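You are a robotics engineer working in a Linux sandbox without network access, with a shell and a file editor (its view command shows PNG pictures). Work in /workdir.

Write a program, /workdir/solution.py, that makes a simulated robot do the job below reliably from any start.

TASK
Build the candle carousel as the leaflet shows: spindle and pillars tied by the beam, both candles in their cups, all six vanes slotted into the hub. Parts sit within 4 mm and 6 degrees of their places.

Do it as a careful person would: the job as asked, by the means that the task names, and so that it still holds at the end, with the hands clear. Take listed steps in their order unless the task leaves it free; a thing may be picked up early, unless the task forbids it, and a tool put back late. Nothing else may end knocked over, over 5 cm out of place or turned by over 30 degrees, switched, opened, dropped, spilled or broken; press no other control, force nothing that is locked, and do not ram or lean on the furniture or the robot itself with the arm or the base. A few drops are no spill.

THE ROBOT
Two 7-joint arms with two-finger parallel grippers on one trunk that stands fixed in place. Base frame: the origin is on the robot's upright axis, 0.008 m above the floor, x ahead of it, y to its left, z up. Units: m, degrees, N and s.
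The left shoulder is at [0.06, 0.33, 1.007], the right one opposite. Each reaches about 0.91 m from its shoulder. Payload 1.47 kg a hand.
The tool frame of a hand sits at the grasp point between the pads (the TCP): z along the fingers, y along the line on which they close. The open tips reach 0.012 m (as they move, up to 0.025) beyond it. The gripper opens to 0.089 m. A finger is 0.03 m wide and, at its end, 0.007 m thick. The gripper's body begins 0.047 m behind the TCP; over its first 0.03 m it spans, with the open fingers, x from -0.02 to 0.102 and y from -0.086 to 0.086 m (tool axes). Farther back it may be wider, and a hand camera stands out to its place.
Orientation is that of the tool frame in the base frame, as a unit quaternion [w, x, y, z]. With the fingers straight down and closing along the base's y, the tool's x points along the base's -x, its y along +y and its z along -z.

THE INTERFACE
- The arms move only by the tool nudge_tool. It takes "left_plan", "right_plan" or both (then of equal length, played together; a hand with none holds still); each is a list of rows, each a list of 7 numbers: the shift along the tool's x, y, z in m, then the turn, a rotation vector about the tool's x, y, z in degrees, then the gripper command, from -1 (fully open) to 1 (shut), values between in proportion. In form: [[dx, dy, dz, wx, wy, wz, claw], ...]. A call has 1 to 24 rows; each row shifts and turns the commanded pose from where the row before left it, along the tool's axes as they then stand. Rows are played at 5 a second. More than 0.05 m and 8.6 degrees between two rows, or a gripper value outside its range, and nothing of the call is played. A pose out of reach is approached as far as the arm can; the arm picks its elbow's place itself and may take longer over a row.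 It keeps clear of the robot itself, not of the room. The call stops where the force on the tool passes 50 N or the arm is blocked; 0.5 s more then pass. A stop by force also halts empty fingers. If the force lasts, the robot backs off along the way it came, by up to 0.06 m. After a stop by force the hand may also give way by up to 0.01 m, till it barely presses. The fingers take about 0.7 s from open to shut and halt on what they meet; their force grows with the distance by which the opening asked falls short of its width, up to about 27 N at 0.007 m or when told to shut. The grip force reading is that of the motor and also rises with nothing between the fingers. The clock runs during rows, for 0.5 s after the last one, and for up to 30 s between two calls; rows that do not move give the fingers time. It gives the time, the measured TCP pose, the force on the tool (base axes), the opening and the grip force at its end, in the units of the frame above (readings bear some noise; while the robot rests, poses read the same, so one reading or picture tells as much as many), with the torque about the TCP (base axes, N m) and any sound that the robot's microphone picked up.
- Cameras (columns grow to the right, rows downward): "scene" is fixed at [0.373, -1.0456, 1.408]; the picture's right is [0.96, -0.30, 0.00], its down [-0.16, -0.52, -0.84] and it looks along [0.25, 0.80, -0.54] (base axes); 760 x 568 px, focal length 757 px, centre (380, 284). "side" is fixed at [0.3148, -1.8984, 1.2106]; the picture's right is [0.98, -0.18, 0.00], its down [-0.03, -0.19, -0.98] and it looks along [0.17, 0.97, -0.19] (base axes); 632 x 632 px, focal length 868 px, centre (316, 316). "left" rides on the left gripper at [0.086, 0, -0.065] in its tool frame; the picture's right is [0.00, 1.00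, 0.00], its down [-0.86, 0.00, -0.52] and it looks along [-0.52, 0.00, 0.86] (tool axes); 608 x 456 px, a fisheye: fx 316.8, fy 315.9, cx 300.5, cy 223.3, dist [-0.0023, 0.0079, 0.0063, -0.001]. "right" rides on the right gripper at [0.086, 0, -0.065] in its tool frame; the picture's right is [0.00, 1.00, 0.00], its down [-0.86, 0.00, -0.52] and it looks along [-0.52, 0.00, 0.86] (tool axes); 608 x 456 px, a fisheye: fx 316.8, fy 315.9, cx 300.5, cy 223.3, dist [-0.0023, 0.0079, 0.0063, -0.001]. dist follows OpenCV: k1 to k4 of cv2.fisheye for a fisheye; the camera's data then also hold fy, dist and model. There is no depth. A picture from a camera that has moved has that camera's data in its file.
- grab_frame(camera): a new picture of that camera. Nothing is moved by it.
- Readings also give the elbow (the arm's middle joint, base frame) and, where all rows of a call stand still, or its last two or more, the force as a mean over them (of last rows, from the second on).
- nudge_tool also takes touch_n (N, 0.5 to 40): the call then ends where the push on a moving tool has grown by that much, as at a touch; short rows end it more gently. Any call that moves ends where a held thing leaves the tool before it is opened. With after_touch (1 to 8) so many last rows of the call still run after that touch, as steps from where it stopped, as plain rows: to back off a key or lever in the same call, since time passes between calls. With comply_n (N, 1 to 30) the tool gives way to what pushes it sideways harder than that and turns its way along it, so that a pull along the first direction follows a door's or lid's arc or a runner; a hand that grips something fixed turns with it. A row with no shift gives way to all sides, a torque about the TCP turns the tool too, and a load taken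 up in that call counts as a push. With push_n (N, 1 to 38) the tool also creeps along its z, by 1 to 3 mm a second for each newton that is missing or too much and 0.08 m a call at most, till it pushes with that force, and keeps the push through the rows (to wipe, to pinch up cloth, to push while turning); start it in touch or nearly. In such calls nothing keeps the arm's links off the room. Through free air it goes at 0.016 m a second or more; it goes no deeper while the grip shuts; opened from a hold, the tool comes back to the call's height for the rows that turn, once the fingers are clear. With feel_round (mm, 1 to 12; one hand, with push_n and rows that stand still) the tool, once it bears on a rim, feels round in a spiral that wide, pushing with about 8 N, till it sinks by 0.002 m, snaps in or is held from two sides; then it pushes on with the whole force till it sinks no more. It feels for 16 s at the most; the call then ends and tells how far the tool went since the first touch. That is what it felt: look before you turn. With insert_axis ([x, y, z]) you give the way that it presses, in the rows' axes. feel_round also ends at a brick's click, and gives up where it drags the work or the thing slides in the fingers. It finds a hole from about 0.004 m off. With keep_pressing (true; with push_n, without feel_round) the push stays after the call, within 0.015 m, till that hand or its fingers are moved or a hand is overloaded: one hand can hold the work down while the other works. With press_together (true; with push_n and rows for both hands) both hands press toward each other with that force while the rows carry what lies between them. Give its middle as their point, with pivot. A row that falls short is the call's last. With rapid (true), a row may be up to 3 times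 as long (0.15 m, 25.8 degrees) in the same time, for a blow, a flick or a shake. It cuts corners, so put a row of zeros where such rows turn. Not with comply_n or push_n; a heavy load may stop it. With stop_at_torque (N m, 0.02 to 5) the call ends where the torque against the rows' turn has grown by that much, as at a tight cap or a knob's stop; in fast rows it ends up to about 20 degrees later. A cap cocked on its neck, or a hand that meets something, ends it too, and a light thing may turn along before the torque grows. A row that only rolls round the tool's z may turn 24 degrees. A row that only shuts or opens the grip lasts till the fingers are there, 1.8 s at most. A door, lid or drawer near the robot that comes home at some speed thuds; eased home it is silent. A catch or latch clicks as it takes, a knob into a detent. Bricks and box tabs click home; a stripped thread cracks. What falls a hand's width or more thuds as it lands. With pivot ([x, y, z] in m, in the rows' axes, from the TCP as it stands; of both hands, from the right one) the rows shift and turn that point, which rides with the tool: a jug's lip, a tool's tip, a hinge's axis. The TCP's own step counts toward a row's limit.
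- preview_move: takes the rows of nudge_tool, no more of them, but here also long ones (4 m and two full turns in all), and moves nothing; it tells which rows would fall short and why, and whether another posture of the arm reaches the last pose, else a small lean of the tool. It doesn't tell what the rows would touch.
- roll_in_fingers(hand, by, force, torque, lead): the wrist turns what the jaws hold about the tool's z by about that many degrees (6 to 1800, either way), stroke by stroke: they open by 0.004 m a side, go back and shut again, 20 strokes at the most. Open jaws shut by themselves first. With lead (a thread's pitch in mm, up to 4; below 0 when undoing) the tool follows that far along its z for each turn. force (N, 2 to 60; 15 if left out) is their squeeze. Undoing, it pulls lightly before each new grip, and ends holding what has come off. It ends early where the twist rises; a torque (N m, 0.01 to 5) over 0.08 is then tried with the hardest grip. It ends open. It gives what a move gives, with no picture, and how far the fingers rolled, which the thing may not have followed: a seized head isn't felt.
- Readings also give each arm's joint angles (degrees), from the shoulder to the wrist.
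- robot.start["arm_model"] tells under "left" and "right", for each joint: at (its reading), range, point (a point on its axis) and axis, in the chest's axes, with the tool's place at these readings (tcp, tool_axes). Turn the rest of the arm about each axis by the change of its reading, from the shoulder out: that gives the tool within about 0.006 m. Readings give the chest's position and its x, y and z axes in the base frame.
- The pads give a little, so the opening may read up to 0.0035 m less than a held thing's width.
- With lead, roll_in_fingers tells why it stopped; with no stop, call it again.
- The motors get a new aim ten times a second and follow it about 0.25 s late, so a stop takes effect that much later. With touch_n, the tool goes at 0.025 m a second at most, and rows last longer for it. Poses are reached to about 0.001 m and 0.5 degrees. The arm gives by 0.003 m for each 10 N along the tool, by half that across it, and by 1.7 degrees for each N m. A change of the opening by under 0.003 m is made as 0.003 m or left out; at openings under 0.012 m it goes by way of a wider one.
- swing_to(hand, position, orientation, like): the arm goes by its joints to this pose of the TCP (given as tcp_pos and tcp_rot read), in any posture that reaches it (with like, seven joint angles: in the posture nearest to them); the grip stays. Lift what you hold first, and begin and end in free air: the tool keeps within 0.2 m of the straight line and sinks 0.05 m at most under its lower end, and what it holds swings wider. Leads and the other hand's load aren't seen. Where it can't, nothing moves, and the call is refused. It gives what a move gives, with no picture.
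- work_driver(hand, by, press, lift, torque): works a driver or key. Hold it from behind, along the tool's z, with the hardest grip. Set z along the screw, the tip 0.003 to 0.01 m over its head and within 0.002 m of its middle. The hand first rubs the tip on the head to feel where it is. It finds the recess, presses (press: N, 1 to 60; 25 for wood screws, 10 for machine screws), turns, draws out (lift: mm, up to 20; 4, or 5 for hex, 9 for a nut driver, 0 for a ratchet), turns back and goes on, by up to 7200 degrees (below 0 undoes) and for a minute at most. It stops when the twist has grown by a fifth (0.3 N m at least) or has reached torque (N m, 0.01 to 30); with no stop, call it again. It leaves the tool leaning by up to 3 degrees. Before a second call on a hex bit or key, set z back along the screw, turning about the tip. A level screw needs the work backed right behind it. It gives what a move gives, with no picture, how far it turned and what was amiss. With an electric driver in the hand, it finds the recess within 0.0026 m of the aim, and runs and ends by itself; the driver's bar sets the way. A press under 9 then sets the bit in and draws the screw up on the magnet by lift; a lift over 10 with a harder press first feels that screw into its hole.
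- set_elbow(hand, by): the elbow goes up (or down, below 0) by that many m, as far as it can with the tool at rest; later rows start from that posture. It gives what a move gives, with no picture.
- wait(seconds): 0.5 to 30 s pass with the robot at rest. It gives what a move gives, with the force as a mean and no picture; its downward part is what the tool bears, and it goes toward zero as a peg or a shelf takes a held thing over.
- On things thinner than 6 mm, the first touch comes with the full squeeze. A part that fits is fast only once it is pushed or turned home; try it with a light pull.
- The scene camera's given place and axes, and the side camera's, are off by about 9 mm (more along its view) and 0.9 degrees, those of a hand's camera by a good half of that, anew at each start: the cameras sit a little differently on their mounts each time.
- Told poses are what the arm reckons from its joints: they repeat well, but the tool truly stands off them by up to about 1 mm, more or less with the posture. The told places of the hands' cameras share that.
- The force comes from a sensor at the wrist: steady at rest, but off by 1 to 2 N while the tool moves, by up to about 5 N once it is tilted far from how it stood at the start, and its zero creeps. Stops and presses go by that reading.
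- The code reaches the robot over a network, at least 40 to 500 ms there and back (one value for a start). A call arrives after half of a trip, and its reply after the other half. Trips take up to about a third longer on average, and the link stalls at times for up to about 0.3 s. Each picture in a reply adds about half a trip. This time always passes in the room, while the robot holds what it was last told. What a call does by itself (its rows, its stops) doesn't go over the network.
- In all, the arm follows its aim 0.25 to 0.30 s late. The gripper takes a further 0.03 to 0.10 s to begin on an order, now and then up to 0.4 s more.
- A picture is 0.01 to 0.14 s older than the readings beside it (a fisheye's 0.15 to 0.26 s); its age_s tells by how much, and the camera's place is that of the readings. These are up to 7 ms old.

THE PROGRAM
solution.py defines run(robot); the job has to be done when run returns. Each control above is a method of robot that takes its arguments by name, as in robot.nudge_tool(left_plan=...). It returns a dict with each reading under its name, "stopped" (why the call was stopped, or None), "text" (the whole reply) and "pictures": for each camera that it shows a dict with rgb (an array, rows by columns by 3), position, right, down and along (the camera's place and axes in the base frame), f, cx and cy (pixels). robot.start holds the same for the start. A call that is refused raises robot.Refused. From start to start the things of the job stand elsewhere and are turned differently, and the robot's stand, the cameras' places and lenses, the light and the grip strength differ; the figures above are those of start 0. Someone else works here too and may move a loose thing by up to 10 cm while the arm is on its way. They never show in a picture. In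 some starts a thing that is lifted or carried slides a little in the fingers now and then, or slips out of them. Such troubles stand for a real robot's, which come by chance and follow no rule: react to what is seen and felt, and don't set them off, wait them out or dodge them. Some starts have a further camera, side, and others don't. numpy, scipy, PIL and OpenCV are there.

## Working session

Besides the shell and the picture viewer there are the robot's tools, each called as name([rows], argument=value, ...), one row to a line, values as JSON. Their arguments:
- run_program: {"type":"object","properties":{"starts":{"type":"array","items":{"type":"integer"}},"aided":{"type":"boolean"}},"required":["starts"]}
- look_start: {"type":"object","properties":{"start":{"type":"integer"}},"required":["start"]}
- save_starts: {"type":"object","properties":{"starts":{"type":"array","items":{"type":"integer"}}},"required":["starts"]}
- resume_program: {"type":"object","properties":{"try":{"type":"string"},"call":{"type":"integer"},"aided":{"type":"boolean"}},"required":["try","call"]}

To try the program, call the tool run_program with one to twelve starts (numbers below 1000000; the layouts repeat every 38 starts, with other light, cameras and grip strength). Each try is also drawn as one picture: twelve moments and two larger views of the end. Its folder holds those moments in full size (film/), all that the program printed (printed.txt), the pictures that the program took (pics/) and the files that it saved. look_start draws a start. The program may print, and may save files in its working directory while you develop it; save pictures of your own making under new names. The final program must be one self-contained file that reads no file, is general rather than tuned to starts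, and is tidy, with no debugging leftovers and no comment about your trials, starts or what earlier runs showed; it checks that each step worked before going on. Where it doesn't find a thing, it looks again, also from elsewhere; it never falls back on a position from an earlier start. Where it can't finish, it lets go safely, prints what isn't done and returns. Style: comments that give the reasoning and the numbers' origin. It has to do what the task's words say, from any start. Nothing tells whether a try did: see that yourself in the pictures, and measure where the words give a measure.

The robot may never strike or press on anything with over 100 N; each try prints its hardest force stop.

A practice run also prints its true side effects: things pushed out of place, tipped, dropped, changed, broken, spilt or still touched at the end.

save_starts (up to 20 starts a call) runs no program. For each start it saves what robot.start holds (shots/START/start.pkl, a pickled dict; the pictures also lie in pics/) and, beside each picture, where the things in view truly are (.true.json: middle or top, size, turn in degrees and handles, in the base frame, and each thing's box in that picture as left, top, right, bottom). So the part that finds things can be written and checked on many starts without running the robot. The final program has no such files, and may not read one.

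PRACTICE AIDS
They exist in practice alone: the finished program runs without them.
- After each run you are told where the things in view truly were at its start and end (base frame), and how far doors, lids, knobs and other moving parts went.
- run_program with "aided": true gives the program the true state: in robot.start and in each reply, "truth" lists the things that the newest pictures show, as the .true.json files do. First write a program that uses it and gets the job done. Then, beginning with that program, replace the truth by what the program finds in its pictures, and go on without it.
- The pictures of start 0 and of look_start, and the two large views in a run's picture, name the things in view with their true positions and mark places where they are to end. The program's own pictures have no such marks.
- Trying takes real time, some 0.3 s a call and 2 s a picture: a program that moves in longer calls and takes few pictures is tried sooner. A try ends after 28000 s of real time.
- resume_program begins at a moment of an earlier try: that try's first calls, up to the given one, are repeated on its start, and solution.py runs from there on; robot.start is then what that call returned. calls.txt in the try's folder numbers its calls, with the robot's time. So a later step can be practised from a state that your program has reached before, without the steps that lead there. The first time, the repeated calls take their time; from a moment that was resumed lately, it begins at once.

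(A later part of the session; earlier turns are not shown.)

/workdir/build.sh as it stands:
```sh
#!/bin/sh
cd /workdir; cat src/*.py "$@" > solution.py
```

```bash
cd /workdir && cat src/f_arm.py src/g_cell.py
```

```text
# ======================================================================================
# An arm: its joints, and the rows that move it
# ======================================================================================

class Mishap(Exception):
    """A step did not go as planned; the message says what was seen or felt."""


class Arm:
    OPEN = 88.9      # mm
    WRIST = 0.247    # m from the TCP back to the sixth joint

    def __init__(self, robot, name):
        self.robot, self.name = robot, name
        start = robot.start
        model = start['arm_model'][name]
        chest = frame(start['chest position'], *np.array(start['chest axes'])[[2, 0]])
        self.model_angles, self.limits = np.array(model['at']), np.array(model['range'])
        self.points, self.axes = apply(chest, model['point']), unit(rotate(chest, model['axis']))
        self.model_tool = chest @ frame(model['tcp'], *np.array(model['tool_axes'])[[2, 0]])
        self.shoulder = self.points[0]
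        self.side = np.sign(self.shoulder[1])
        self.read(start)
        self.aim, self.asked_gap = self.pose, self.OPEN
        self.told_mount = inverse(self.pose) @ told_camera(start['pictures'][name])
        self.mount = Placed(self.told_mount)
        self.cast = colour_cast(start['pictures'][name]['rgb'])
        self.load = None

    def read(self, reply):
        w, *xyz = reply[self.name + '_tcp_rot']
        self.pose = shift(*reply[self.name + '_tcp_pos'])
        self.pose[:3, :3] = Rotation.from_quat([*xyz, w]).as_matrix()
        self.angles = np.array(reply[self.name + '_joint angles'])
        self.force = np.array(reply[self.name + '_ft_force'])
        self.gap = reply[self.name + '_finger_gap'] / MM

    # ---- joints ----

    def forward(self, angles):
        """For rows of joint angles: the tool's poses, and each joint's point and axis."""
        poses = np.tile(np.eye(4), (len(angles), 1, 1))
        points, axes = np.empty((2, len(angles), 7, 3))
        turns = np.radians(angles - self.model_angles)[:, :, None, None]
        for j, (point, axis) in enumerate(zip(self.points, self.axes)):
            rotation = poses[:, :3, :3]
            points[:, j], axes[:, j] = rotation @ point + poses[:, :3, 3], rotation @ axis
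            cross = np.array([[0, -axis[2], axis[1]], [axis[2], 0, -axis[0]], [-axis[1], axis[0], 0]])
            rotation = rotation @ (np.eye(3) + np.sin(turns[:, j]) * cross
                                   + (1 - np.cos(turns[:, j])) * (cross @ cross))
            poses[:, :3, :3], poses[:, :3, 3] = rotation, points[:, j] - rotation @ point
        return poses @ self.model_tool, points, axes

    def solve(self, poses, near, rounds=16):
        """Joint angles for poses by damped least squares, and by how much (m) each falls short."""
        angles = np.broadcast_to(near, (len(poses), 7))
        lever = 0.2    # m that a radian counts for
        for left in range(rounds, 0, -1):
            tools, points, axes = self.forward(angles)
            turned = Rotation.from_matrix(poses[:, :3, :3] @ tools[:, :3, :3].transpose(0, 2, 1))
            miss = np.c_[poses[:, :3, 3] - tools[:, :3, 3], lever * turned.as_rotvec()]
            moves = np.concatenate([np.cross(axes, tools[:, None, :3, 3] - points), lever * axes], 2)
            # What freedom is left keeps the elbow up.
            ease = -np.radians(angles) * [0, 0, 0.2 * (left > 3), 0, 0, 0, 0]
            wanted = miss - np.einsum('nj,njk->nk', ease, moves)
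            normal = moves.transpose(0, 2, 1) @ moves + 1e-4 * np.eye(6)
            step = np.degrees(ease + (moves @ np.linalg.solve(normal, wanted[..., None]))[..., 0])
            step /= np.maximum(np.abs(step).max(1, keepdims=True) / 25, 1)
            angles = np.clip(angles + step, self.limits[:, 0] + 4, self.limits[:, 1] - 4)
        return angles, length(miss)

    def first_guess(self, poses, bend):
        """Postures near poses, with the elbow up and the wrist bent one way (1) or the other (-1)."""
        angles = np.tile([0.0, 5, 0, 115, 0, 50 * bend, 0], (len(poses), 1))
        wrists = poses[:, :3, 3] - self.WRIST * poses[:, :3, 2]

        def swivel(joint, now, wanted):
            axis = axes[:, joint]
            now, wanted = np.cross(axis, now), np.cross(axis, wanted)
            sine, cosine = (np.cross(now, wanted) * axis).sum(1), (now * wanted).sum(1)
            angles[:, joint] = wrap(angles[:, joint] + np.degrees(np.arctan2(sine, cosine)))

        _, points, axes = self.forward(angles)
        swivel(0, points[:, 4] - self.shoulder, wrists - self.shoulder)
        bends = np.linspace(178, 25, 20)
        spans = length(self.forward(np.outer(bends, np.eye(7)[3]))[1][:, 4] - self.shoulder)
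        angles[:, 3] = np.interp(length(wrists - self.shoulder) - 0.04 * bend, spans, bends)
        _, points, axes = self.forward(angles)
        swivel(1, points[:, 4] - self.shoulder, wrists - self.shoulder)
        for joint, column in ((4, 2), (5, 2), (6, 0)):
            tools, _, axes = self.forward(angles)
            swivel(joint, tools[:, :3, column], poses[:, :3, column])
        return angles

    def postures(self, poses):
        """The easiest posture for each pose and its strain, which is infinite out of reach."""
        guesses = np.vstack([self.first_guess(poses, bend) for bend in (1, -1)])
        angles, short = self.solve(np.vstack([poses, poses]), guesses)
        strain = np.where(short < 0.5 * MM, self.strain(angles), np.inf)
        best = strain.reshape(2, -1).argmin(0) * len(poses) + np.arange(len(poses))
        return angles[best], strain[best]

    def strain(self, angles):
        """How awkward postures are: near a joint's limit, stretched out, or with the wrist rolled."""
        room = np.minimum(angles - self.limits[:, 0], self.limits[:, 1] - angles)
        cramped = (ramp(room, np.array([40, 40, 40, 25, 50, 30, 50]), 0) ** 2).sum(1)
        return 3 * cramped + 3 * ramp(angles[:, 3], 60, 25) ** 2 + (angles[:, 4] / 160) ** 2 + (angles[:, 2] / 70) ** 2

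    def link_balls(self, angles):
        """Balls (x, y, z, radius) along the upper arm and the forearm, for rows of joint angles."""
        _, points, axes = self.forward(angles)
        wrist, elbow = points[:, 4], points[:, 3]
        # The forearm runs along the fifth joint's axis, which passes beside the elbow.
        crook = wrist + axes[:, 4] * ((elbow - wrist) * axes[:, 4]).sum(1, keepdims=True)
        centres = np.concatenate([np.linspace(points[:, 0], elbow, 4, axis=1),
                                  np.linspace(crook, wrist, 7, axis=1)], 1)
        return np.concatenate([centres, np.full((*centres.shape[:2], 1), 0.075)], 2)

    # ---- moving ----

    def play(self, poses, gap=None, **options):
        """Lead the tool through poses, a row each. Returns why it stopped early, or None."""
        self.asked_gap = self.asked_gap if gap is None else min(gap, self.OPEN)
        claw = 1 - 2 * self.asked_gap / self.OPEN
        for first in range(0, len(poses), 24):
            rows, way = [], [self.aim]
            for pose in poses[first:first + 24]:
                # Rows are played to 0.1 mm; rounding them here keeps that from adding up.
                step = untwist(inverse(self.aim) @ pose)
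                move, spin = step[:3].round(4), np.degrees(step[3:]).round(2)
                rows.append(np.r_[move, spin, claw].tolist())
                way += self.line(self.aim @ twist(np.r_[move, np.radians(spin)]), 0.5)
                self.aim = way[-1]
            reply = self.robot.nudge_tool(**{self.name + '_plan': rows}, **options)
            self.read(reply)
            if reply['stopped']:
                # After a touch the rows go on from their own line, as far as the tool got.
                self.aim = min(way, key=lambda pose: length((pose - self.pose)[:3, 3]))
            distance, angle = apart(self.aim, self.pose)
            short = distance > 4 * MM or angle > 2
            if short:
                self.aim = self.pose
            if reply['stopped'] or short:
                log(self.name, 'STOP', reply['stopped'], round(distance * 1e3, 1), round(angle, 1))  # DEV
                return reply['stopped'] or 'the arm fell short'
        return None

    def line(self, goal, step, start=None):
        """Poses along the straight line to goal, at most step (mm, or degrees up to 8) apart."""
        start = self.aim if start is None else start
        whole = untwist(inverse(start) @ goal)
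        steps = max(length(whole[:3]) / (step * MM), np.degrees(length(whole[3:])) / min(8, step))
        count = max(1, int(np.ceil(steps - 0.01)))
        return [start @ twist(whole * (i + 1) / count) for i in range(count)]

    def glide(self, goal, step=20, **options):
        return self.play(self.line(goal, step), **options)

    def set_gap(self, gap):
        if abs(gap - self.asked_gap) > 0.5:
            self.play([self.aim], gap)

    def follow(self, route, goal):
        """Go through the postures of route, the last of which puts the tool at goal."""
        for posture in route[1:]:
            pose = goal if posture is route[-1] else self.forward(posture[None])[0][0]
            x, y, z, w = Rotation.from_matrix(pose[:3, :3]).as_quat().tolist()
            try:
                reply = self.robot.swing_to(hand=self.name, position=pose[:3, 3].tolist(),
                                            orientation=[w, x, y, z], like=posture.tolist())
            except self.robot.Refused as refusal:
                raise Mishap(f'the {self.name} arm refused a move: {refusal}') from None
            self.read(reply)
            self.aim = pose if apart(pose, self.pose)[0] < 3 * MM else self.pose
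            if reply['stopped']:
                raise Mishap(reply['stopped'])


# ======================================================================================
# The work cell: keeping clear of things, getting about, and choosing where to look from
# ======================================================================================

def carry(poses, points):
    """Points of the tool frame in the base frame, for each of the tool's poses."""
    return points @ poses[:, :3, :3].transpose(0, 2, 1) + poses[:, None, :3, 3]


class Cell:
    def __init__(self, robot):
        self.robot = robot
        self.arms = [Arm(robot, 'left'), Arm(robot, 'right')]
        self.things = []
        self.table = None

    def other(self, arm):
        return self.arms[arm is self.arms[0]]

    def standing(self):
        return [thing for thing in self.things if not thing.holder]

    # ---- keeping clear ----

    def clearances(self, arm, poses, angles, gap, load=None, skip=(), rivals=()):
        """For each pose, the hand's distance from the table, from each thing and from each of
        the other arm's postures in rivals. load is a thing with its pose in the tool frame."""
        balls = hand_shape(round(gap)).balls.copy()
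        # The fingertips' shape is known best; what lies farther back gets a wider berth.
        balls[:, 3] += 5 * MM * ramp(balls[:, 2], -10 * MM, -70 * MM)
        if load:
            held = load.shape.balls
            balls = np.vstack([balls, np.c_[apply(load.pose, held[:, :3]), held[:, 3]]])
        links = arm.link_balls(angles)
        centres = np.concatenate([carry(poses, balls[:, :3]), links[:, 4:, :3]], 1)
        radii = np.r_[balls[:, 3], links[0, 4:, 3]]

        def from_shape(shape, pose):
            local = apply(inverse(pose), centres.reshape(-1, 3)).reshape(centres.shape)
            room = np.full(centres.shape[:2], FAR)
            near = length(np.maximum(np.abs(local - shape.middle) - shape.extent, 0)) - radii < FAR
            room[near] = shape.distance(local[near]) - np.broadcast_to(radii, near.shape)[near]
            return room.min(1)

        # The arms' own feet and their pedestal end 0.14 m ahead of the shoulders.
        result = [(centres[..., 2] - radii).min(1) - self.table.height,
                  (centres[..., 0] - radii)[:, :len(balls)].min(1) - arm.shoulder[0] - 0.08]
        result += [from_shape(thing.shape, thing.pose) for thing in self.standing() if thing not in skip]
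        other = self.other(arm)
        for posture in rivals:
            hand, tool = hand_shape(round(other.gap)), other.forward(posture[None])[0][0]
            big = np.vstack([other.link_balls(posture[None])[0],
                             np.c_[apply(tool, hand.balls[-3:, :3]), hand.balls[-3:, 3]]])
            room = (cdist(centres.reshape(-1, 3), big[:, :3]) - big[:, 3]).min(1)
            room = (room.reshape(centres.shape[:2]) - radii).min(1)
            if other.load:
                room = np.minimum(room, from_shape(other.load.shape, tool @ other.load.pose))
            result.append(np.minimum(room, from_shape(hand, tool)) - 20 * MM)
        return np.minimum(np.column_stack(result), FAR)

    def crowding(self, *arguments, **options):
        """A cost for passing close to things; infinite where the hand would touch one."""
        room = self.clearances(*arguments, **options)
        return np.where(room.min(1) < -1 * MM, np.inf, (ramp(room, 20 * MM, 0) ** 2).sum(1))

    # ---- getting about ----

    def routes(self, arm, goal, angles):
        """Lists of postures from the arm's own to angles: straight, then in ever wider arches."""
        yield [arm.angles, angles]
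        ends, postures = np.array([arm.pose, goal]), np.array([arm.angles, angles])
        heights = ends[:, 2, 3]
        for rise, draw_in in ((0.03, 0), (0.08, 0), (0.15, 0), (0.06, 0.2), (0.22, 0.1), (0.3, 0.25)):
            raised = ends.copy()
            raised[:, :3, 3] += draw_in * (arm.shoulder + 0.25 * X - ends[:, :3, 3])
            raised[:, 2, 3] = max(min(heights.max() + rise, self.table.height + 0.48), heights.max())
            first, second = arm.solve(raised, postures)[0]
            yield [arm.angles, first, angles]
            yield [arm.angles, second, angles]
            yield [arm.angles, first, second, angles]
            if rise > 0.1:
                yield [arm.angles, first, self.perch(arm)[1], second, angles]

    def route(self, arm, goal, angles):
        """The first route that keeps 25 mm from things, or as much as its ends do; failing that
        the roomiest that touches nothing; or None."""
        best, best_share = None, 0.3
        for route in self.routes(arm, goal, angles):
            path = np.vstack([np.linspace(a, b, 2 + int(np.abs(b - a) @ JOINT_SWEEP / 25))
                              for a, b in zip(route, route[1:])])
            room = self.clearances(arm, arm.forward(path)[0], path, arm.gap, arm.load,
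                                   rivals=[self.other(arm).angles])
            wanted = np.minimum(room[[0, -1]].min(0) - 3 * MM, 25 * MM)
            share = (1 + (room.min(0) - wanted) / np.maximum(wanted, 2 * MM)).min()
            if share > best_share:
                best, best_share = route, share
            if share >= 1:
                break
        return best

    def travel(self, arm, goal, angles=None):
        """Take the tool to goal through free air, the other arm making way if it must."""
        if angles is None:
            angles = arm.postures(goal[None])[0][0]
        route = self.route(arm, goal, angles)
        if route is None:
            other = self.other(arm)
            way_out = self.route(other, *self.perch(other))
            if way_out is not None:
                other.follow(way_out, self.perch(other)[0])
                route = self.route(arm, goal, angles)
        if route is None:
            raise Mishap(f'the {arm.name} hand found no free way')
        arm.follow(route, goal)

    def perch(self, arm):
        """A pose high on the arm's own side, out of the other's way, and its posture."""
        pose = shift(*arm.shoulder + [0.33, 0.06 * arm.side, 0.14]) @ turn(Y, -20) @ DOWN
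        return pose, arm.postures(pose[None])[0][0]

    # ---- looking ----

    def look(self, *arms):
        """A view from each of arms. Pictures are a little old, so the arms come to rest first."""
        reply = self.robot.wait(seconds=0.5)
        for arm in self.arms:
            arm.read(reply)
        pictures = {arm: self.robot.grab_frame(camera=arm.name)['pictures'][arm.name] for arm in arms}
        for arm, picture in pictures.items():
            # A picture's data tell the hand's turn to one more decimal than the readings.
            arm.pose = told_camera(picture) @ inverse(arm.told_mount)
        stances = {arm: Placed(arm.pose) for arm in self.arms}
        hands = [Thing(hand_shape(round(arm.gap, 1)), np.eye(4), arm) for arm in self.arms]
        return [View(picture, arm, stances, hands) for arm, picture in pictures.items()]

    def vantage(self, arm, points, dislike, covers=(), rivals=(), distances=(0.16, 0.2, 0.25, 0.32)):
        """The best pose to see points from, its posture and its cost. dislike rates the
        directions from the points to the camera; covers are (shape, pose) that may hide them."""
        middle = points.mean(0)
        directions = np.array([np.cos(rise) * heading(azimuth) + np.sin(rise) * Z
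                               for rise in np.radians([5, 17, 30, 45, 60, 75])
                               for azimuth in range(0, 360, 15 if rise < 1 else 30)])
        eyes = np.vstack([middle + distance * directions for distance in distances]
                         + [(arm.pose @ arm.mount.pose)[:3, 3]])
        costs = dislike(unit(eyes - middle)) + 10 * length(eyes - middle)
        costs[length(eyes - arm.shoulder) > 0.85] = np.inf
        for i in np.flatnonzero(np.isfinite(costs)):
            costs[i] += 8 * hidden(eyes[i], points, covers, 2 * MM).mean()
        holds = np.array([turn(Z, roll) @ turn(X, -tilt) @ inverse(arm.mount.pose)
                          for roll in range(0, 360, 45) for tilt in (0, 18)])
        poses = np.vstack([frame(eye, middle - eye, np.cross(middle - eye, Z)) @ holds
                           for eye in eyes[:-1]] + [arm.pose[None]])
        # Staying put saves a move, which is worth a slightly poorer view.
        costs = np.r_[np.repeat(costs[:-1], len(holds)), costs[-1] - 0.7]
        local = carry(np.linalg.inv(poses), points).reshape(-1, 3)
        lens = self.robot.start['pictures'][arm.name]
        lost = ~in_picture(lens, project(lens, apply(inverse(arm.mount.pose), local)), 20)
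        lost |= hand_shape(round(arm.gap)).hides(arm.mount.pose[:3, 3], local, 2 * MM)
        costs += 8 * lost.reshape(len(poses), -1).mean(1)
        best = None, None, np.inf
        order = np.argsort(costs)
        for batch in np.array_split(order, len(order) // 250):
            if costs[batch[0]] + 0.3 >= best[2]:
                break
            angles, strain = arm.postures(poses[batch])
            total = costs[batch] + strain + np.abs(angles - arm.angles).max(1) / 300
            hopeful = total < best[2]
            if hopeful.any():
                total[hopeful] += 2 * self.crowding(arm, poses[batch][hopeful], angles[hopeful],
                                                    arm.gap, rivals=rivals)
                if total.min() < best[2]:
                    best = poses[batch][total.argmin()], angles[total.argmin()], total.min()
        return best


FAR = 50 * MM                                         # clearances beyond this are all alike
JOINT_SWEEP = np.array([10, 10, 8, 8, 4, 5, 2.5])    # mm that the hand sweeps for a degree of each joint
```

```bash
cd /workdir && cat src/h_job.py ex7.py t9.py dev.py
```

```text
# ======================================================================================
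# The job
# ======================================================================================

MOUNT_DOUBT = doubt((4, 4, 7), 0.5)    # a good half of the fixed cameras' 9 mm and 0.9 degrees
STANCE_DOUBT = doubt(0.6, 0.1)         # the tool stands off its told pose by up to about 1 mm
STAND_OFF = 55 * MM                    # the straight stretch to and from a grasp
HOVER = 12 * MM                        # a part is looked at this far above its seat's mouth


class Seat:
    """Where a part goes: ways() gives the seated poses that would do, from the present fits.

    depth is how far (mm) the part travels from the mouth to its seat, joints are the points of
    the part that a camera has to see, and wobble maps what may have moved to its doubt.
    """

    def __init__(self, ways, depth, joints, wobble=None, touch=2.5):
        self.ways, self.depth, self.joints = ways, depth * MM, np.array(joints) * MM
        self.wobble, self.touch = wobble or {}, touch


Plan = collections.namedtuple('Plan', 'cost arm grasp label pick_angles way place_angles')


def lifted(pose, height):
    return shift(z=height) @ pose


class Job(Cell):
    def all_of(self, shape):
        return [thing for thing in self.things if thing.shape is shape]

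    # ---- finding the parts ----

    def survey(self):
        shoulder = self.arms[0].shoulder
        self.table = Table(shoulder[2] - 0.03)
        for arm in self.arms:
            arm.glide(lifted(arm.pose, max(shoulder[2] + 0.1 - arm.pose[2, 3], 0)), 40)
            self.travel(arm, *self.perch(arm))
        views = []
        for arm in self.arms:
            for x, y, yaw, pitch in ((0.64, 0.45, -20, 32), (0.62, 0.05, -50, 30), (0.42, 0.2, 0, 48)):
                self.travel(arm, shift(x, y * arm.side, shoulder[2] + 0.09)
                            @ turn(Z, yaw * arm.side) @ turn(Y, -pitch) @ DOWN)
                views += self.look(arm)
            self.travel(arm, *self.perch(arm))
        self.read_survey(views)

    def read_survey(self, views):
        shoulder = self.arms[0].shoulder
        for arm in self.arms:
            own = [view for view in views if view.arm is arm]
            for reach, share in ((45, 1.0), (15, 0.1)):
                hunt(own, [own[0].own_hand], arm.mount, share * doubt((4, 4, 7), 0.05), reach=reach)
            settle([(view, view.own_hand) for view in own], {arm.mount: MOUNT_DOUBT})
        chart = Chart(views, (0.22, -0.85), (1.05, 0.85))
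        height = chart.table_height(shoulder[2] - 0.4, shoulder[2] - 0.15)
        self.table = Table(height, chart.table_outline(height))
        base = Thing(BASE, chart.candidates(BASE, RESTS[BASE], self.table)[0][1])
        spread = level_doubt(base, (3, 3, 5), (0.01, 0.01, 2))
        refine(views, base, (), spread)
        doubts = {base: spread, **{arm.mount: MOUNT_DOUBT for arm in self.arms},
                  **{view.stances[view.arm]: STANCE_DOUBT / 4 for view in views}}
        settle([(view, thing) for view in views for thing in (base, view.own_hand)], doubts, reaches=(6, 3, 2))
        self.table.height = base.pose[2, 3]
        self.base, self.things = base, [base]
        log('base', base.pose[:3, 3] * 1e3, agreement(views, base), [mmdeg(inverse(a.told_mount) @ a.mount.pose) for a in self.arms])  # DEV
        for shape, count, ways in ((LEAFLET, 1, 1), (BLOCK, 1, 1), (RAIL, 1, 1), (SPINDLE, 1, 3), (PILLAR, 2, 1),
                                   (BEAM, 1, 1), (HUB, 1, 2), (CANDLE, 2, 1), (VANE, 6, 2)):
            self.things += find(chart, shape, RESTS[shape][:ways], self.table, self.things, count)
            log('FOUND', shape.name, [apply(t.pose, shape.middle) * 1e3 for t in self.all_of(shape)])  # DEV

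    # ---- choosing a grasp ----

    def efforts(self, arm, poses, gap, extra=None, skip=()):
        """How awkward it is to come to each of poses along the fingers, and the postures there."""
        angles, costs = np.zeros((len(poses), 7)), np.full(len(poses), np.inf)
        wrists = poses[:, :3, 3] - arm.WRIST * poses[:, :3, 2]
        open_ = (poses[:, 2, 2] < 0.1) & (length(wrists - arm.shoulder) < 0.74)
        if open_.any():
            angles[open_], costs[open_] = arm.postures(poses[open_])
        for back in (0, 12 * MM, 30 * MM, STAND_OFF):
            open_ = np.isfinite(costs)
            if open_.any():
                stations = poses[open_] @ shift(z=-back)
                costs[open_] += 0.4 * self.crowding(arm, stations, angles[open_], gap, skip=skip)
        if open_.any():
            near, short = arm.solve(lifted(stations, 20 * MM), angles[open_], 8)
            costs[open_] += np.where(short < 1 * MM, arm.strain(near) / 2, np.inf)
        return costs, angles

    def choose(self, part, ways, arms):
        """The easiest Plan that takes part to one of ways, or None."""
        best = None
        labels = part.pose @ np.array(SYMMETRIES[part.shape])
        for arm, grasp in itertools.product(arms, GRASPS[part.shape]):
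            if not grasp.firm or (best and grasp.cost >= best.cost):
                continue
            picks, pick_angles = self.efforts(arm, labels @ grasp.pose, grasp.gap, skip=[part])
            if picks.min() + grasp.cost >= (best.cost if best else np.inf):
                continue
            places, place_angles = self.efforts(arm, np.array(ways) @ grasp.pose, grasp.width + 8, skip=[part])
            i, j = picks.argmin(), places.argmin()
            plan = Plan(grasp.cost + picks[i] + places[j], arm, grasp, SYMMETRIES[part.shape][i],
                        pick_angles[i], j, place_angles[j])
            if plan.cost < (best.cost if best else np.inf):
                best = plan
        return best

    # ---- handling ----

    def come_to(self, arm, pose, near):
        self.travel(arm, pose, arm.solve(pose[None], near)[0][0])

    def pick(self, part, plan):
        arm, grasp = plan.arm, plan.grasp
        part.pose = part.pose @ plan.label
        arm.set_gap(max(grasp.gap, 50))
        self.come_to(arm, part.pose @ grasp.pose @ shift(z=-STAND_OFF), plan.pick_angles)
        views = self.look(arm)
        before = part.pose
        share, count = refine(views, part, self.things, level_doubt(part, (2, 2, 0.3), (0.7, 0.7, 1.5)), 16)
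        log('pre-grasp', part.shape.name, round(share, 2), count, mmdeg(inverse(before) @ part.pose))  # DEV
        if share < 0.55:
            raise Mishap(f'the {part.shape.name} is not where it was')
        goal = part.pose @ grasp.pose
        arm.glide(goal @ shift(z=-30 * MM), 10, gap=grasp.gap)
        arm.play(arm.line(goal @ shift(z=-4 * MM), 5) + arm.line(goal, 1.5, goal @ shift(z=-4 * MM)), touch_n=4)
        arm.set_gap(0)
        log('gap', arm.gap, arm.force, mmdeg(inverse(goal) @ arm.pose))  # DEV
        if not grasp.width - 4 < arm.gap < grasp.width + 2:
            raise Mishap(f'the fingers shut to {arm.gap:.1f} mm on the {part.shape.name}')
        part.pose, part.holder, arm.load = inverse(arm.pose) @ part.pose, arm, part
        stopped = arm.play(arm.line(lifted(arm.aim, 24 * MM), 4) + [lifted(arm.aim, h * MM) for h in (32, 42)])
        log('lifted', arm.gap, arm.force)  # DEV
        if stopped:
            raise Mishap(stopped)

    def watch(self, arm, plan, part, seat):
        """Bring the other hand's camera to where it sees the joint from the side."""
        watcher = self.other(arm)
        watcher.set_gap(Arm.OPEN)
        seated = seat.ways()[plan.way]
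        held = arm.pose @ part.pose
        points = np.vstack([apply(held, seat.joints), apply(lifted(seated, seat.depth), seat.joints)])
        own_sight = unit((arm.pose @ arm.mount.pose)[:3, 3] - points.mean(0))
        covers = [(thing.shape, thing.pose) for thing in self.standing()]
        covers += [(hand_shape(round(arm.gap)), arm.pose), (part.shape, held)]
        goal = seated @ inverse(part.pose)
        rivals = [arm.angles, *arm.solve(np.array([goal, goal @ shift(z=-STAND_OFF)]), arm.angles)[0]]

        def dislike(sights):
            return 3 * (sights @ own_sight) ** 2 + 2 * (sights[:, 2] - 0.35) ** 2 + 1.5 * (1 - (sights @ arm.pose[:3, 1]) ** 2)

        pose, angles, cost = self.vantage(watcher, points, dislike, covers, rivals)
        if pose is None:
            return None
        log('watch', round(cost, 2), ((pose @ watcher.mount.pose)[:3, 3] - points.mean(0)) * 1e3, angles.round())  # DEV
        if apart(pose, watcher.pose)[0] > 1 * MM:
            self.travel(watcher, pose, angles)
        return watcher

    def measure(self, arms, part, seat):
        """Fit the held part and its seat. Returns what turns fitted tool poses into told ones."""
        arm = part.holder
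        views = self.look(*arms)
        arm.aim = arm.pose
        stances = views[0].stances
        hand = next(hand for hand in views[0].hands if hand.holder is arm)
        doubts = {stance: STANCE_DOUBT for stance in stances.values()}
        pairs = [(view, thing) for view in views for thing in (self.base, hand)]
        before = {t: t.pose for t in (part, self.base, *seat.wobble, *stances.values())}  # DEV
        doubts[self.base] = level_doubt(self.base, (0.5, 0.5, 0.05), (0.01, 0.01, 0.3))
        settle(pairs, doubts, self.things, (5, 3))
        movers = {part: doubt(1.5, 1.5, inverse(part.pose)), **seat.wobble}
        for thing, spread in movers.items():
            hunt(views, [thing], thing, spread, self.things, 20)
        covariances = settle(pairs + [(view, thing) for view in views for thing in movers],
                             {**doubts, **movers}, self.things, (3, 2, 2))
        for t, p in before.items():  # DEV
            log('  measured', *((t.shape.name, '%.2f %d' % agreement(views, t, self.things)) if hasattr(t, 'shape') else ()), mmdeg(inverse(p) @ t.pose), np.sqrt(np.diag(covariances[t])) * [1e3, 1e3, 1e3, 57, 57, 57])  # DEV
        snap(views, [*movers, self.base, hand], self.things)  # DEV
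        return arm.pose @ inverse(stances[arm].pose)

    def insert(self, arm, goal, seat):
        """Lower the tool toward goal till it touches. Returns how far (m) above goal it ended."""
        mouth = seat.depth
        for offset in [0 * X] + [0.6 * MM * heading(angle) for angle in (0, 180, 90, 270)]:
            aim = shift(*offset) @ goal
            above = lifted(aim, mouth + 6 * MM)
            arm.glide(above, 5)
            heights = np.r_[mouth + 3.5 * MM, np.arange(mouth + 2 * MM, mouth - 2.1 * MM, -1 * MM),
                            np.linspace(mouth - 4 * MM, 2.5 * MM, int(mouth / (3.5 * MM))), np.arange(1.2, -5, -1.2) * MM]
            f0 = arm.force  # DEV
            arm.play([lifted(aim, height) for height in heights], touch_n=seat.touch)
            left = arm.pose[2, 3] - goal[2, 3]
            log('peck', offset * 1e3, 'left', round(left * 1e3, 1), 'of', mouth * 1e3, (arm.pose - aim)[:2, 3] * 1e3, arm.force - f0)  # DEV
            if left < mouth - 4 * MM:
                break
        return left

    def release(self, arm, grasp):
        part = arm.load
        arm.set_gap(grasp.width + 8)
        part.pose, part.holder, arm.load = arm.pose @ part.pose, None, None
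        arm.play([arm.aim @ shift(z=-back * MM) for back in (3, 7, 13, 22, 36, 55)])

    def fit(self, part, seat, arms=None):
        plan = self.choose(part, seat.ways(), arms or self.arms)
        if plan is None:
            raise Mishap(f'no grasp for the {part.shape.name}')
        arm = plan.arm
        log('PLAN', part.shape.name, arm.name, round(plan.cost, 2), plan.grasp.pitch, plan.pick_angles.round(), plan.way, plan.place_angles.round())  # DEV
        self.pick(part, plan)
        hover = lifted(seat.ways()[plan.way] @ inverse(part.pose), seat.depth + HOVER)
        self.come_to(arm, lifted(hover, 25 * MM), plan.place_angles)
        arm.glide(hover, 5)
        watcher = self.watch(arm, plan, part, seat)
        cameras = [arm, watcher] if watcher else [arm]
        for attempt in range(4):
            told = self.measure(cameras, part, seat)
            goal = told @ seat.ways()[plan.way] @ inverse(part.pose)
            hover = lifted(goal, seat.depth + HOVER)
            distance, angle = apart(hover @ part.pose, arm.pose @ part.pose)
            log('correction', mmdeg(inverse(arm.pose @ part.pose) @ hover @ part.pose))  # DEV
            if distance < 3 * MM and angle < 1.5 and self.insert(arm, goal, seat) < seat.depth - 4 * MM:
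                return plan, cameras
            arm.play(arm.line(lifted(hover, 5 * MM), 5) + [lifted(hover, 2 * MM), hover])
        raise Mishap(f'the {part.shape.name} did not go in')

    def finish(self, part, plan, cameras, spread):
        self.release(plan.arm, plan.grasp)
        views = self.look(*cameras)
        settle([(view, self.base) for view in views], {s: STANCE_DOUBT for s in views[0].stances.values()}, self.things, (4, 2))
        share, count = refine(views, part, self.things, spread, 30)
        local = inverse(self.base.pose) @ part.pose  # DEV
        log('PLACED', part.shape.name, round(share, 2), count, local[:3, 3] * 1e3, np.degrees(local[:2, 2]), round(bearing(local[:, 0]), 1))  # DEV
        snap(views, [part, self.base], self.things)  # DEV

def ring(r,z,x=0): return [(x+r*np.cos(a),r*np.sin(a),z) for a in np.arange(4)*np.pi/2]
def run(robot):
    J=Job(robot); J.survey(); B=J.base
    sp,=J.all_of(SPINDLE)
    def on_base(x,y,z): return lambda:[B.pose@shift(x*MM,y*MM,z*MM)@s for s in ROUND]
    J.finish(sp,*J.fit(sp,Seat(on_base(0,0,22),16,ring(7,4))),doubt((.5,.5,2),(2,2,.01)))
    for p,k in zip(J.all_of(PILLAR),(-1,1)):
        J.finish(p,*J.fit(p,Seat(on_base(68*k,0,21.7),12,ring(9,4))),doubt(.5,(1,1,.01)))
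    for p,k in zip(J.all_of(CANDLE),(-1,1)):
        J.finish(p,*J.fit(p,Seat(on_base(0,71*k,23),11,ring(11,4))),doubt((.5,.5,2),(1,1,.01)))
    beam,=J.all_of(BEAM); P=J.all_of(PILLAR)
    wob={sp:doubt(.3,(1,1,.01)),P[0]:doubt(.3,(.3,.3,.01)),P[1]:doubt(.3,(.3,.3,.01))}
    def on_needle(): return [frame(apply(sp.pose,.2*Z)-.012*Z,Z,k*B.pose[:3,0]) for k in (1,-1)]
    plan,cams=J.fit(beam,Seat(on_needle,12,ring(8,-5)+ring(10,-25,68)+ring(10,-25,-68),wob))
    def on_pegs():
        a,b=[apply(p.pose,.083*Z+.083*Z*np.sign(p.pose[2,2])) for p in P]
        return [frame((a+b)/2-.0123*Z,Z,k*(b-a)) for k in (1,-1)]
    seat=Seat(on_pegs,12,[],wob); arm=plan.arm
    for k in range(3):
        h=lifted(on_pegs()[plan.way]@inverse(beam.pose),.017)
        arm.play(arm.line(lifted(h,.004),3)+[lifted(h,.002),h])
        sp.pose=frame(sp.pose[:3,3],Z,sp.pose[:3,0])
        told=J.measure(cams,beam,seat)
        if J.insert(arm,told@on_pegs()[plan.way]@inverse(beam.pose),seat)<.008: break
    J.finish(beam,plan,cams,doubt(.7,.5))
    hub,=J.all_of(HUB)
    seat=Seat(lambda:[shift(*apply(sp.pose,.2*Z)-.012*Z)@s for s in ROUND],12,ring(8,-6),{sp:doubt(.3,(.2,.2,.01)),beam:doubt(.3,.2)})
    J.finish(hub,*J.fit(hub,seat),doubt(1,(2,2,4)))
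    ways=lambda:[hub.pose@turn(Z,60*k)@shift(.02585,0,.0161) for k in free]
    free=list(range(6))
    for v in [v for v in J.all_of(VANE) if v.pose[2,2]>.95][:2]:
        plan,cams=J.fit(v,Seat(ways,11.8,[(4,10,0),(4,-10,0),(-6,0,10)],{hub:doubt(.7,(1.5,1.5,3)),beam:doubt(.3,.2)},1.5))
        J.finish(v,plan,cams,doubt(1,3)); free.pop(plan.way)
        for k in range(2):
            robot.wait(seconds=2); V=J.look(*cams); log(refine(V,hub,J.things,doubt(1,4),25),mmdeg(inverse(B.pose)@hub.pose)); snap(V,[hub],J.things)
import dev
from dev import *
dev.log=lambda *a:None
for s in map(int,sys.argv[1:]):
    J=Job(fake(s)); tz,J.things=true_things(s); J.table=Table(tz); B=J.base=J.all_of(BASE)[0]; o=f'{s}:'; t0=time.time()
    def do(p,ways):
        global o
        pl=J.choose(p,ways,J.arms)
        o+=f' {p.shape.name[:2]}'+(f'{pl.arm.name[0].upper()}{pl.grasp.pitch}/{pl.cost:.1f}' if pl else 'NONE'); p.pose=ways[pl.way if pl else 0]
    on=lambda x,y,z,S=ROUND:[B.pose@shift(x*MM,y*MM,z*MM)@s for s in S]
    for p in J.all_of(SPINDLE): do(p,on(0,0,22))
    for p,k in zip(J.all_of(PILLAR),(-1,1)): do(p,on(68*k,0,21.7))
    for p,k in zip(J.all_of(CANDLE),(-1,1)): do(p,on(0,71*k,23))
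    for p in J.all_of(BEAM): do(p,on(0,0,175.5,ROUND[::12]))
    for p in J.all_of(HUB): do(p,on(0,0,208))
    for p in sorted(J.all_of(VANE),key=lambda v:-v.pose[2,3]):
        o+=' *'[int(p.pose[2,2]<.95)].strip(); do(p,[w@shift(.02585,0,.0161) for w in on(0,0,208)]); J.things.remove(p)
    print(o,round(time.time()-t0))
import pickle,json,types,time,glob,sys,os
for f in sorted(glob.glob('/workdir/src/*.py')): exec(compile(open(f).read(),f,'exec'))
from mont import mont,crop
from truth import truth
np.set_printoptions(precision=2,suppress=True,linewidth=200)
def mmdeg(T): return untwist(T)*[1e3,1e3,1e3,57.3,57.3,57.3]
def fake(s): return types.SimpleNamespace(start=pickle.load(open(f'/workdir/shots/{s%38}/start.pkl','rb')))
def draw(view,things,box=None,others=(),size=600):
    tr=trace_all([view],things,others,2)
    px=[view.pixels(apply(view.place(t.thing),t.points)) for t in tr]
    if box is None:
        a=np.vstack(px) if px else np.array([[0,0],[608,456]]); c=(a.min(0)+a.max(0))/2; r=(a.max(0)-a.min(0)).max()/2+12; box=(c[0],c[1],r)
    x,y,r=box; k=size/2/r
    im=crop(view.picture['rgb'][...,::-1].copy(),x,y,r,size)
    for t,p in zip(tr,px):
        pl,cl=t.nearest_edges(np.zeros(t.count))
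        for q,e,c in zip(p,pl,cl):
            cv2.circle(im,tuple(int(v) for v in np.round((q-[x-r,y-r])*k*16)),int(np.clip(6*k,6,20)),(0,255,0) if abs(e)<.5 and c>.2 else (0,255,255) if abs(e)<1 and c>.1 else (255,0,255),-1,cv2.LINE_AA,4)
    return im
def tape(d):
    f=open(d+'/tape.pkl','rb'); start=pickle.load(f); out=[]
    pics=sorted((p for p in glob.glob(d+'/pics/*.png') if not os.path.basename(p).startswith('000')),key=lambda p:int(os.path.basename(p).split('_')[0]))
    while True:
        try: out.append(pickle.load(f))
        except EOFError: break
        if out[-1][0]=='grab_frame':
            for p in out[-1][2]['pictures'].values(): p['file']=pics.pop(0) if pics else None
    return start,out
def fill(rep):
    for p in rep.get('pictures',{}).values():
        if 'rgb' not in p: p['rgb']=(cv2.imdecode(p['png'],1) if 'png' in p else cv2.imread(p['file'])[...,::-1].copy())
    return rep
def views_of(d):
    start,calls=tape(d); R=types.SimpleNamespace(start=start); C=Cell(R); V=[]
    for n,k,rep in calls:
        if n=='grab_frame':
            R.grab_frame=lambda camera:fill(rep); V+=C.look(*[a for a in C.arms if a.name==k['camera']])
        elif isinstance(rep,dict) and 't' in rep:
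            for a in C.arms: a.read(rep)
    return C,V
def true_things(s):
    if isinstance(s,str):
        st,calls=tape(s); T=list({(t['name'],tuple(np.round(t['centre'],2))):t for r in [st]+[c[2] for c in calls] for t in r.get('truth') or []}.values())
    else: T=truth(s%38)
    tz=[t for t in T if 'base' in t['name']][0]['foot_top_z'][0]; out=[]
    for t in T:
        n=t['name'].split()[-1]; P=shift(*t['centre'])@turn(Z,t['yaw']); sh=globals().get(n.upper())
        if sh is None: continue
        if n=='vane': P=P@(turn(Y,3) if t['tilt']<10 else turn(Y,6.5)@turn(X,-33.3))@shift(-.0375)
        elif n=='spindle' and t['tilt']>10: P=shift(*t['centre'])@turn(Z,t['yaw'])@turn(Y,29.5)@shift(0,0,-.1)
        else: P=P@shift(0,0,-t['size'][2]/2)@turn(Z,90 if n=='rail' else 0)
        if P is not None: out.append(Thing(sh,P))
    return tz,out
```

```bash
cd /workdir && sed -i '1i import collections' src/a_geom.py && ./build.sh ex7.py tap.py && (OMP_NUM_THREADS=1 python t9.py $(seq 0 2 12) > o1.txt 2>&1 & OMP_NUM_THREADS=1 python t9.py $(seq 1 2 13) > o2.txt 2>&1; wait; cat o1.txt o2.txt)
```

```text
0: spL30/0.0 piL35/0.1 piR35/0.1 caL45/0.4 caL60/0.1 beR20/0.6 huR0/0.2 vaR42/0.5 vaR42/0.4 vaR42/0.4 vaR42/0.4 vaR42/0.5* vaR35/1.2 4
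2: spL30/0.0 piL35/0.1 piL35/0.1 caL0/0.2 caL60/0.1 beL0/0.4 huR20/0.2 vaL35/0.6 vaR42/0.7 vaR42/0.6 vaR42/0.4* vaNONE* vaNONE 4
4: spL30/0.0 piL35/0.2 piL35/0.1 caR15/0.2 caL30/0.1 beR0/0.5 huL0/0.2 vaR35/1.0 vaR35/1.0 vaR35/1.0 vaR35/1.0* vaNONE* vaR35/1.0 4
6: spL30/0.0 piL35/0.2 piR35/0.2 caL0/0.2 caR15/0.2 beL0/0.4 huL20/0.2 vaR35/1.2 vaR42/1.1 vaR42/1.0 vaR42/0.9 vaR42/0.9* vaR35/1.4 4
8: spL30/0.0 piL35/0.1 piR50/0.0 caL0/0.2 caR30/0.1 beL0/0.4 huR0/0.2 vaR42/0.8 vaR42/0.8 vaR42/0.7 vaR42/0.7* vaR35/1.1* vaR35/1.1 4
10: spL75/0.0 piL35/0.2 piL65/0.0 caL60/2.4 caL60/0.0 beL20/0.9 huL20/0.2 vaR50/0.7 vaR50/0.6 vaR50/0.6 vaR42/0.4 vaR42/0.5* vaR35/2.2 3
12: spL30/0.0 piL35/0.1 piR35/0.1 caR15/0.2 caL60/0.1 beR20/0.5 huR0/0.3 vaR42/0.8 vaR42/0.8 vaR42/0.8 vaR42/0.8 vaR42/0.9* vaR35/2.5 4
1: spL30/0.0 piL35/0.2 piL65/0.1 caL0/0.2 caR45/1.0 beR20/0.5 huL20/0.2 vaL35/1.0 vaR42/1.0 vaR42/0.9 vaR42/0.9 vaR42/0.8* vaR35/2.5 6
3: spL30/0.0 piL35/0.2 piR65/0.0 caL0/0.2 caL0/0.2 beL0/0.4 huL0/0.2 vaR42/1.1 vaR42/0.9 vaR35/1.0 vaR35/1.1 vaR35/1.3* vaR42/1.3 7
5: spL30/0.0 piL65/1.0 piL65/0.0 caL30/0.2 caL30/0.2 beL20/0.5 huL20/0.3 vaL42/0.6 vaR50/0.6 vaR42/0.5 vaR42/0.4* vaNONE* vaL42/1.1 4
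7: spL60/0.0 piL35/0.1 piL65/0.1 caL0/0.2 caL30/0.2 beL0/0.4 huL0/0.2 vaR42/1.0 vaR42/0.9 vaR42/0.9 vaR42/0.9* vaNONE* vaR35/1.1 6
9: spL30/0.0 piL35/0.2 piL50/0.1 caL0/0.2 caL0/0.2 beL0/0.4 huL0/0.2 vaR35/0.8 vaR42/0.8 vaL35/0.6 vaR42/0.6* vaR35/1.1* vaNONE 5
11: spL30/0.1 piL35/0.1 piR35/0.0 caL0/0.2 caL30/0.2 beR0/0.4 huR0/0.2 vaL35/1.0 vaR42/0.9 vaR42/0.9 vaR42/0.8 vaR42/0.8* vaNONE 6
13: spL30/0.0 piL35/0.2 piL35/0.1 caL0/0.2 caL0/0.2 beL0/0.5 huL0/0.2 vaR42/0.9 vaR42/0.8 vaR42/0.9 vaR42/0.9 vaR42/0.9* vaR35/2.0 6
```

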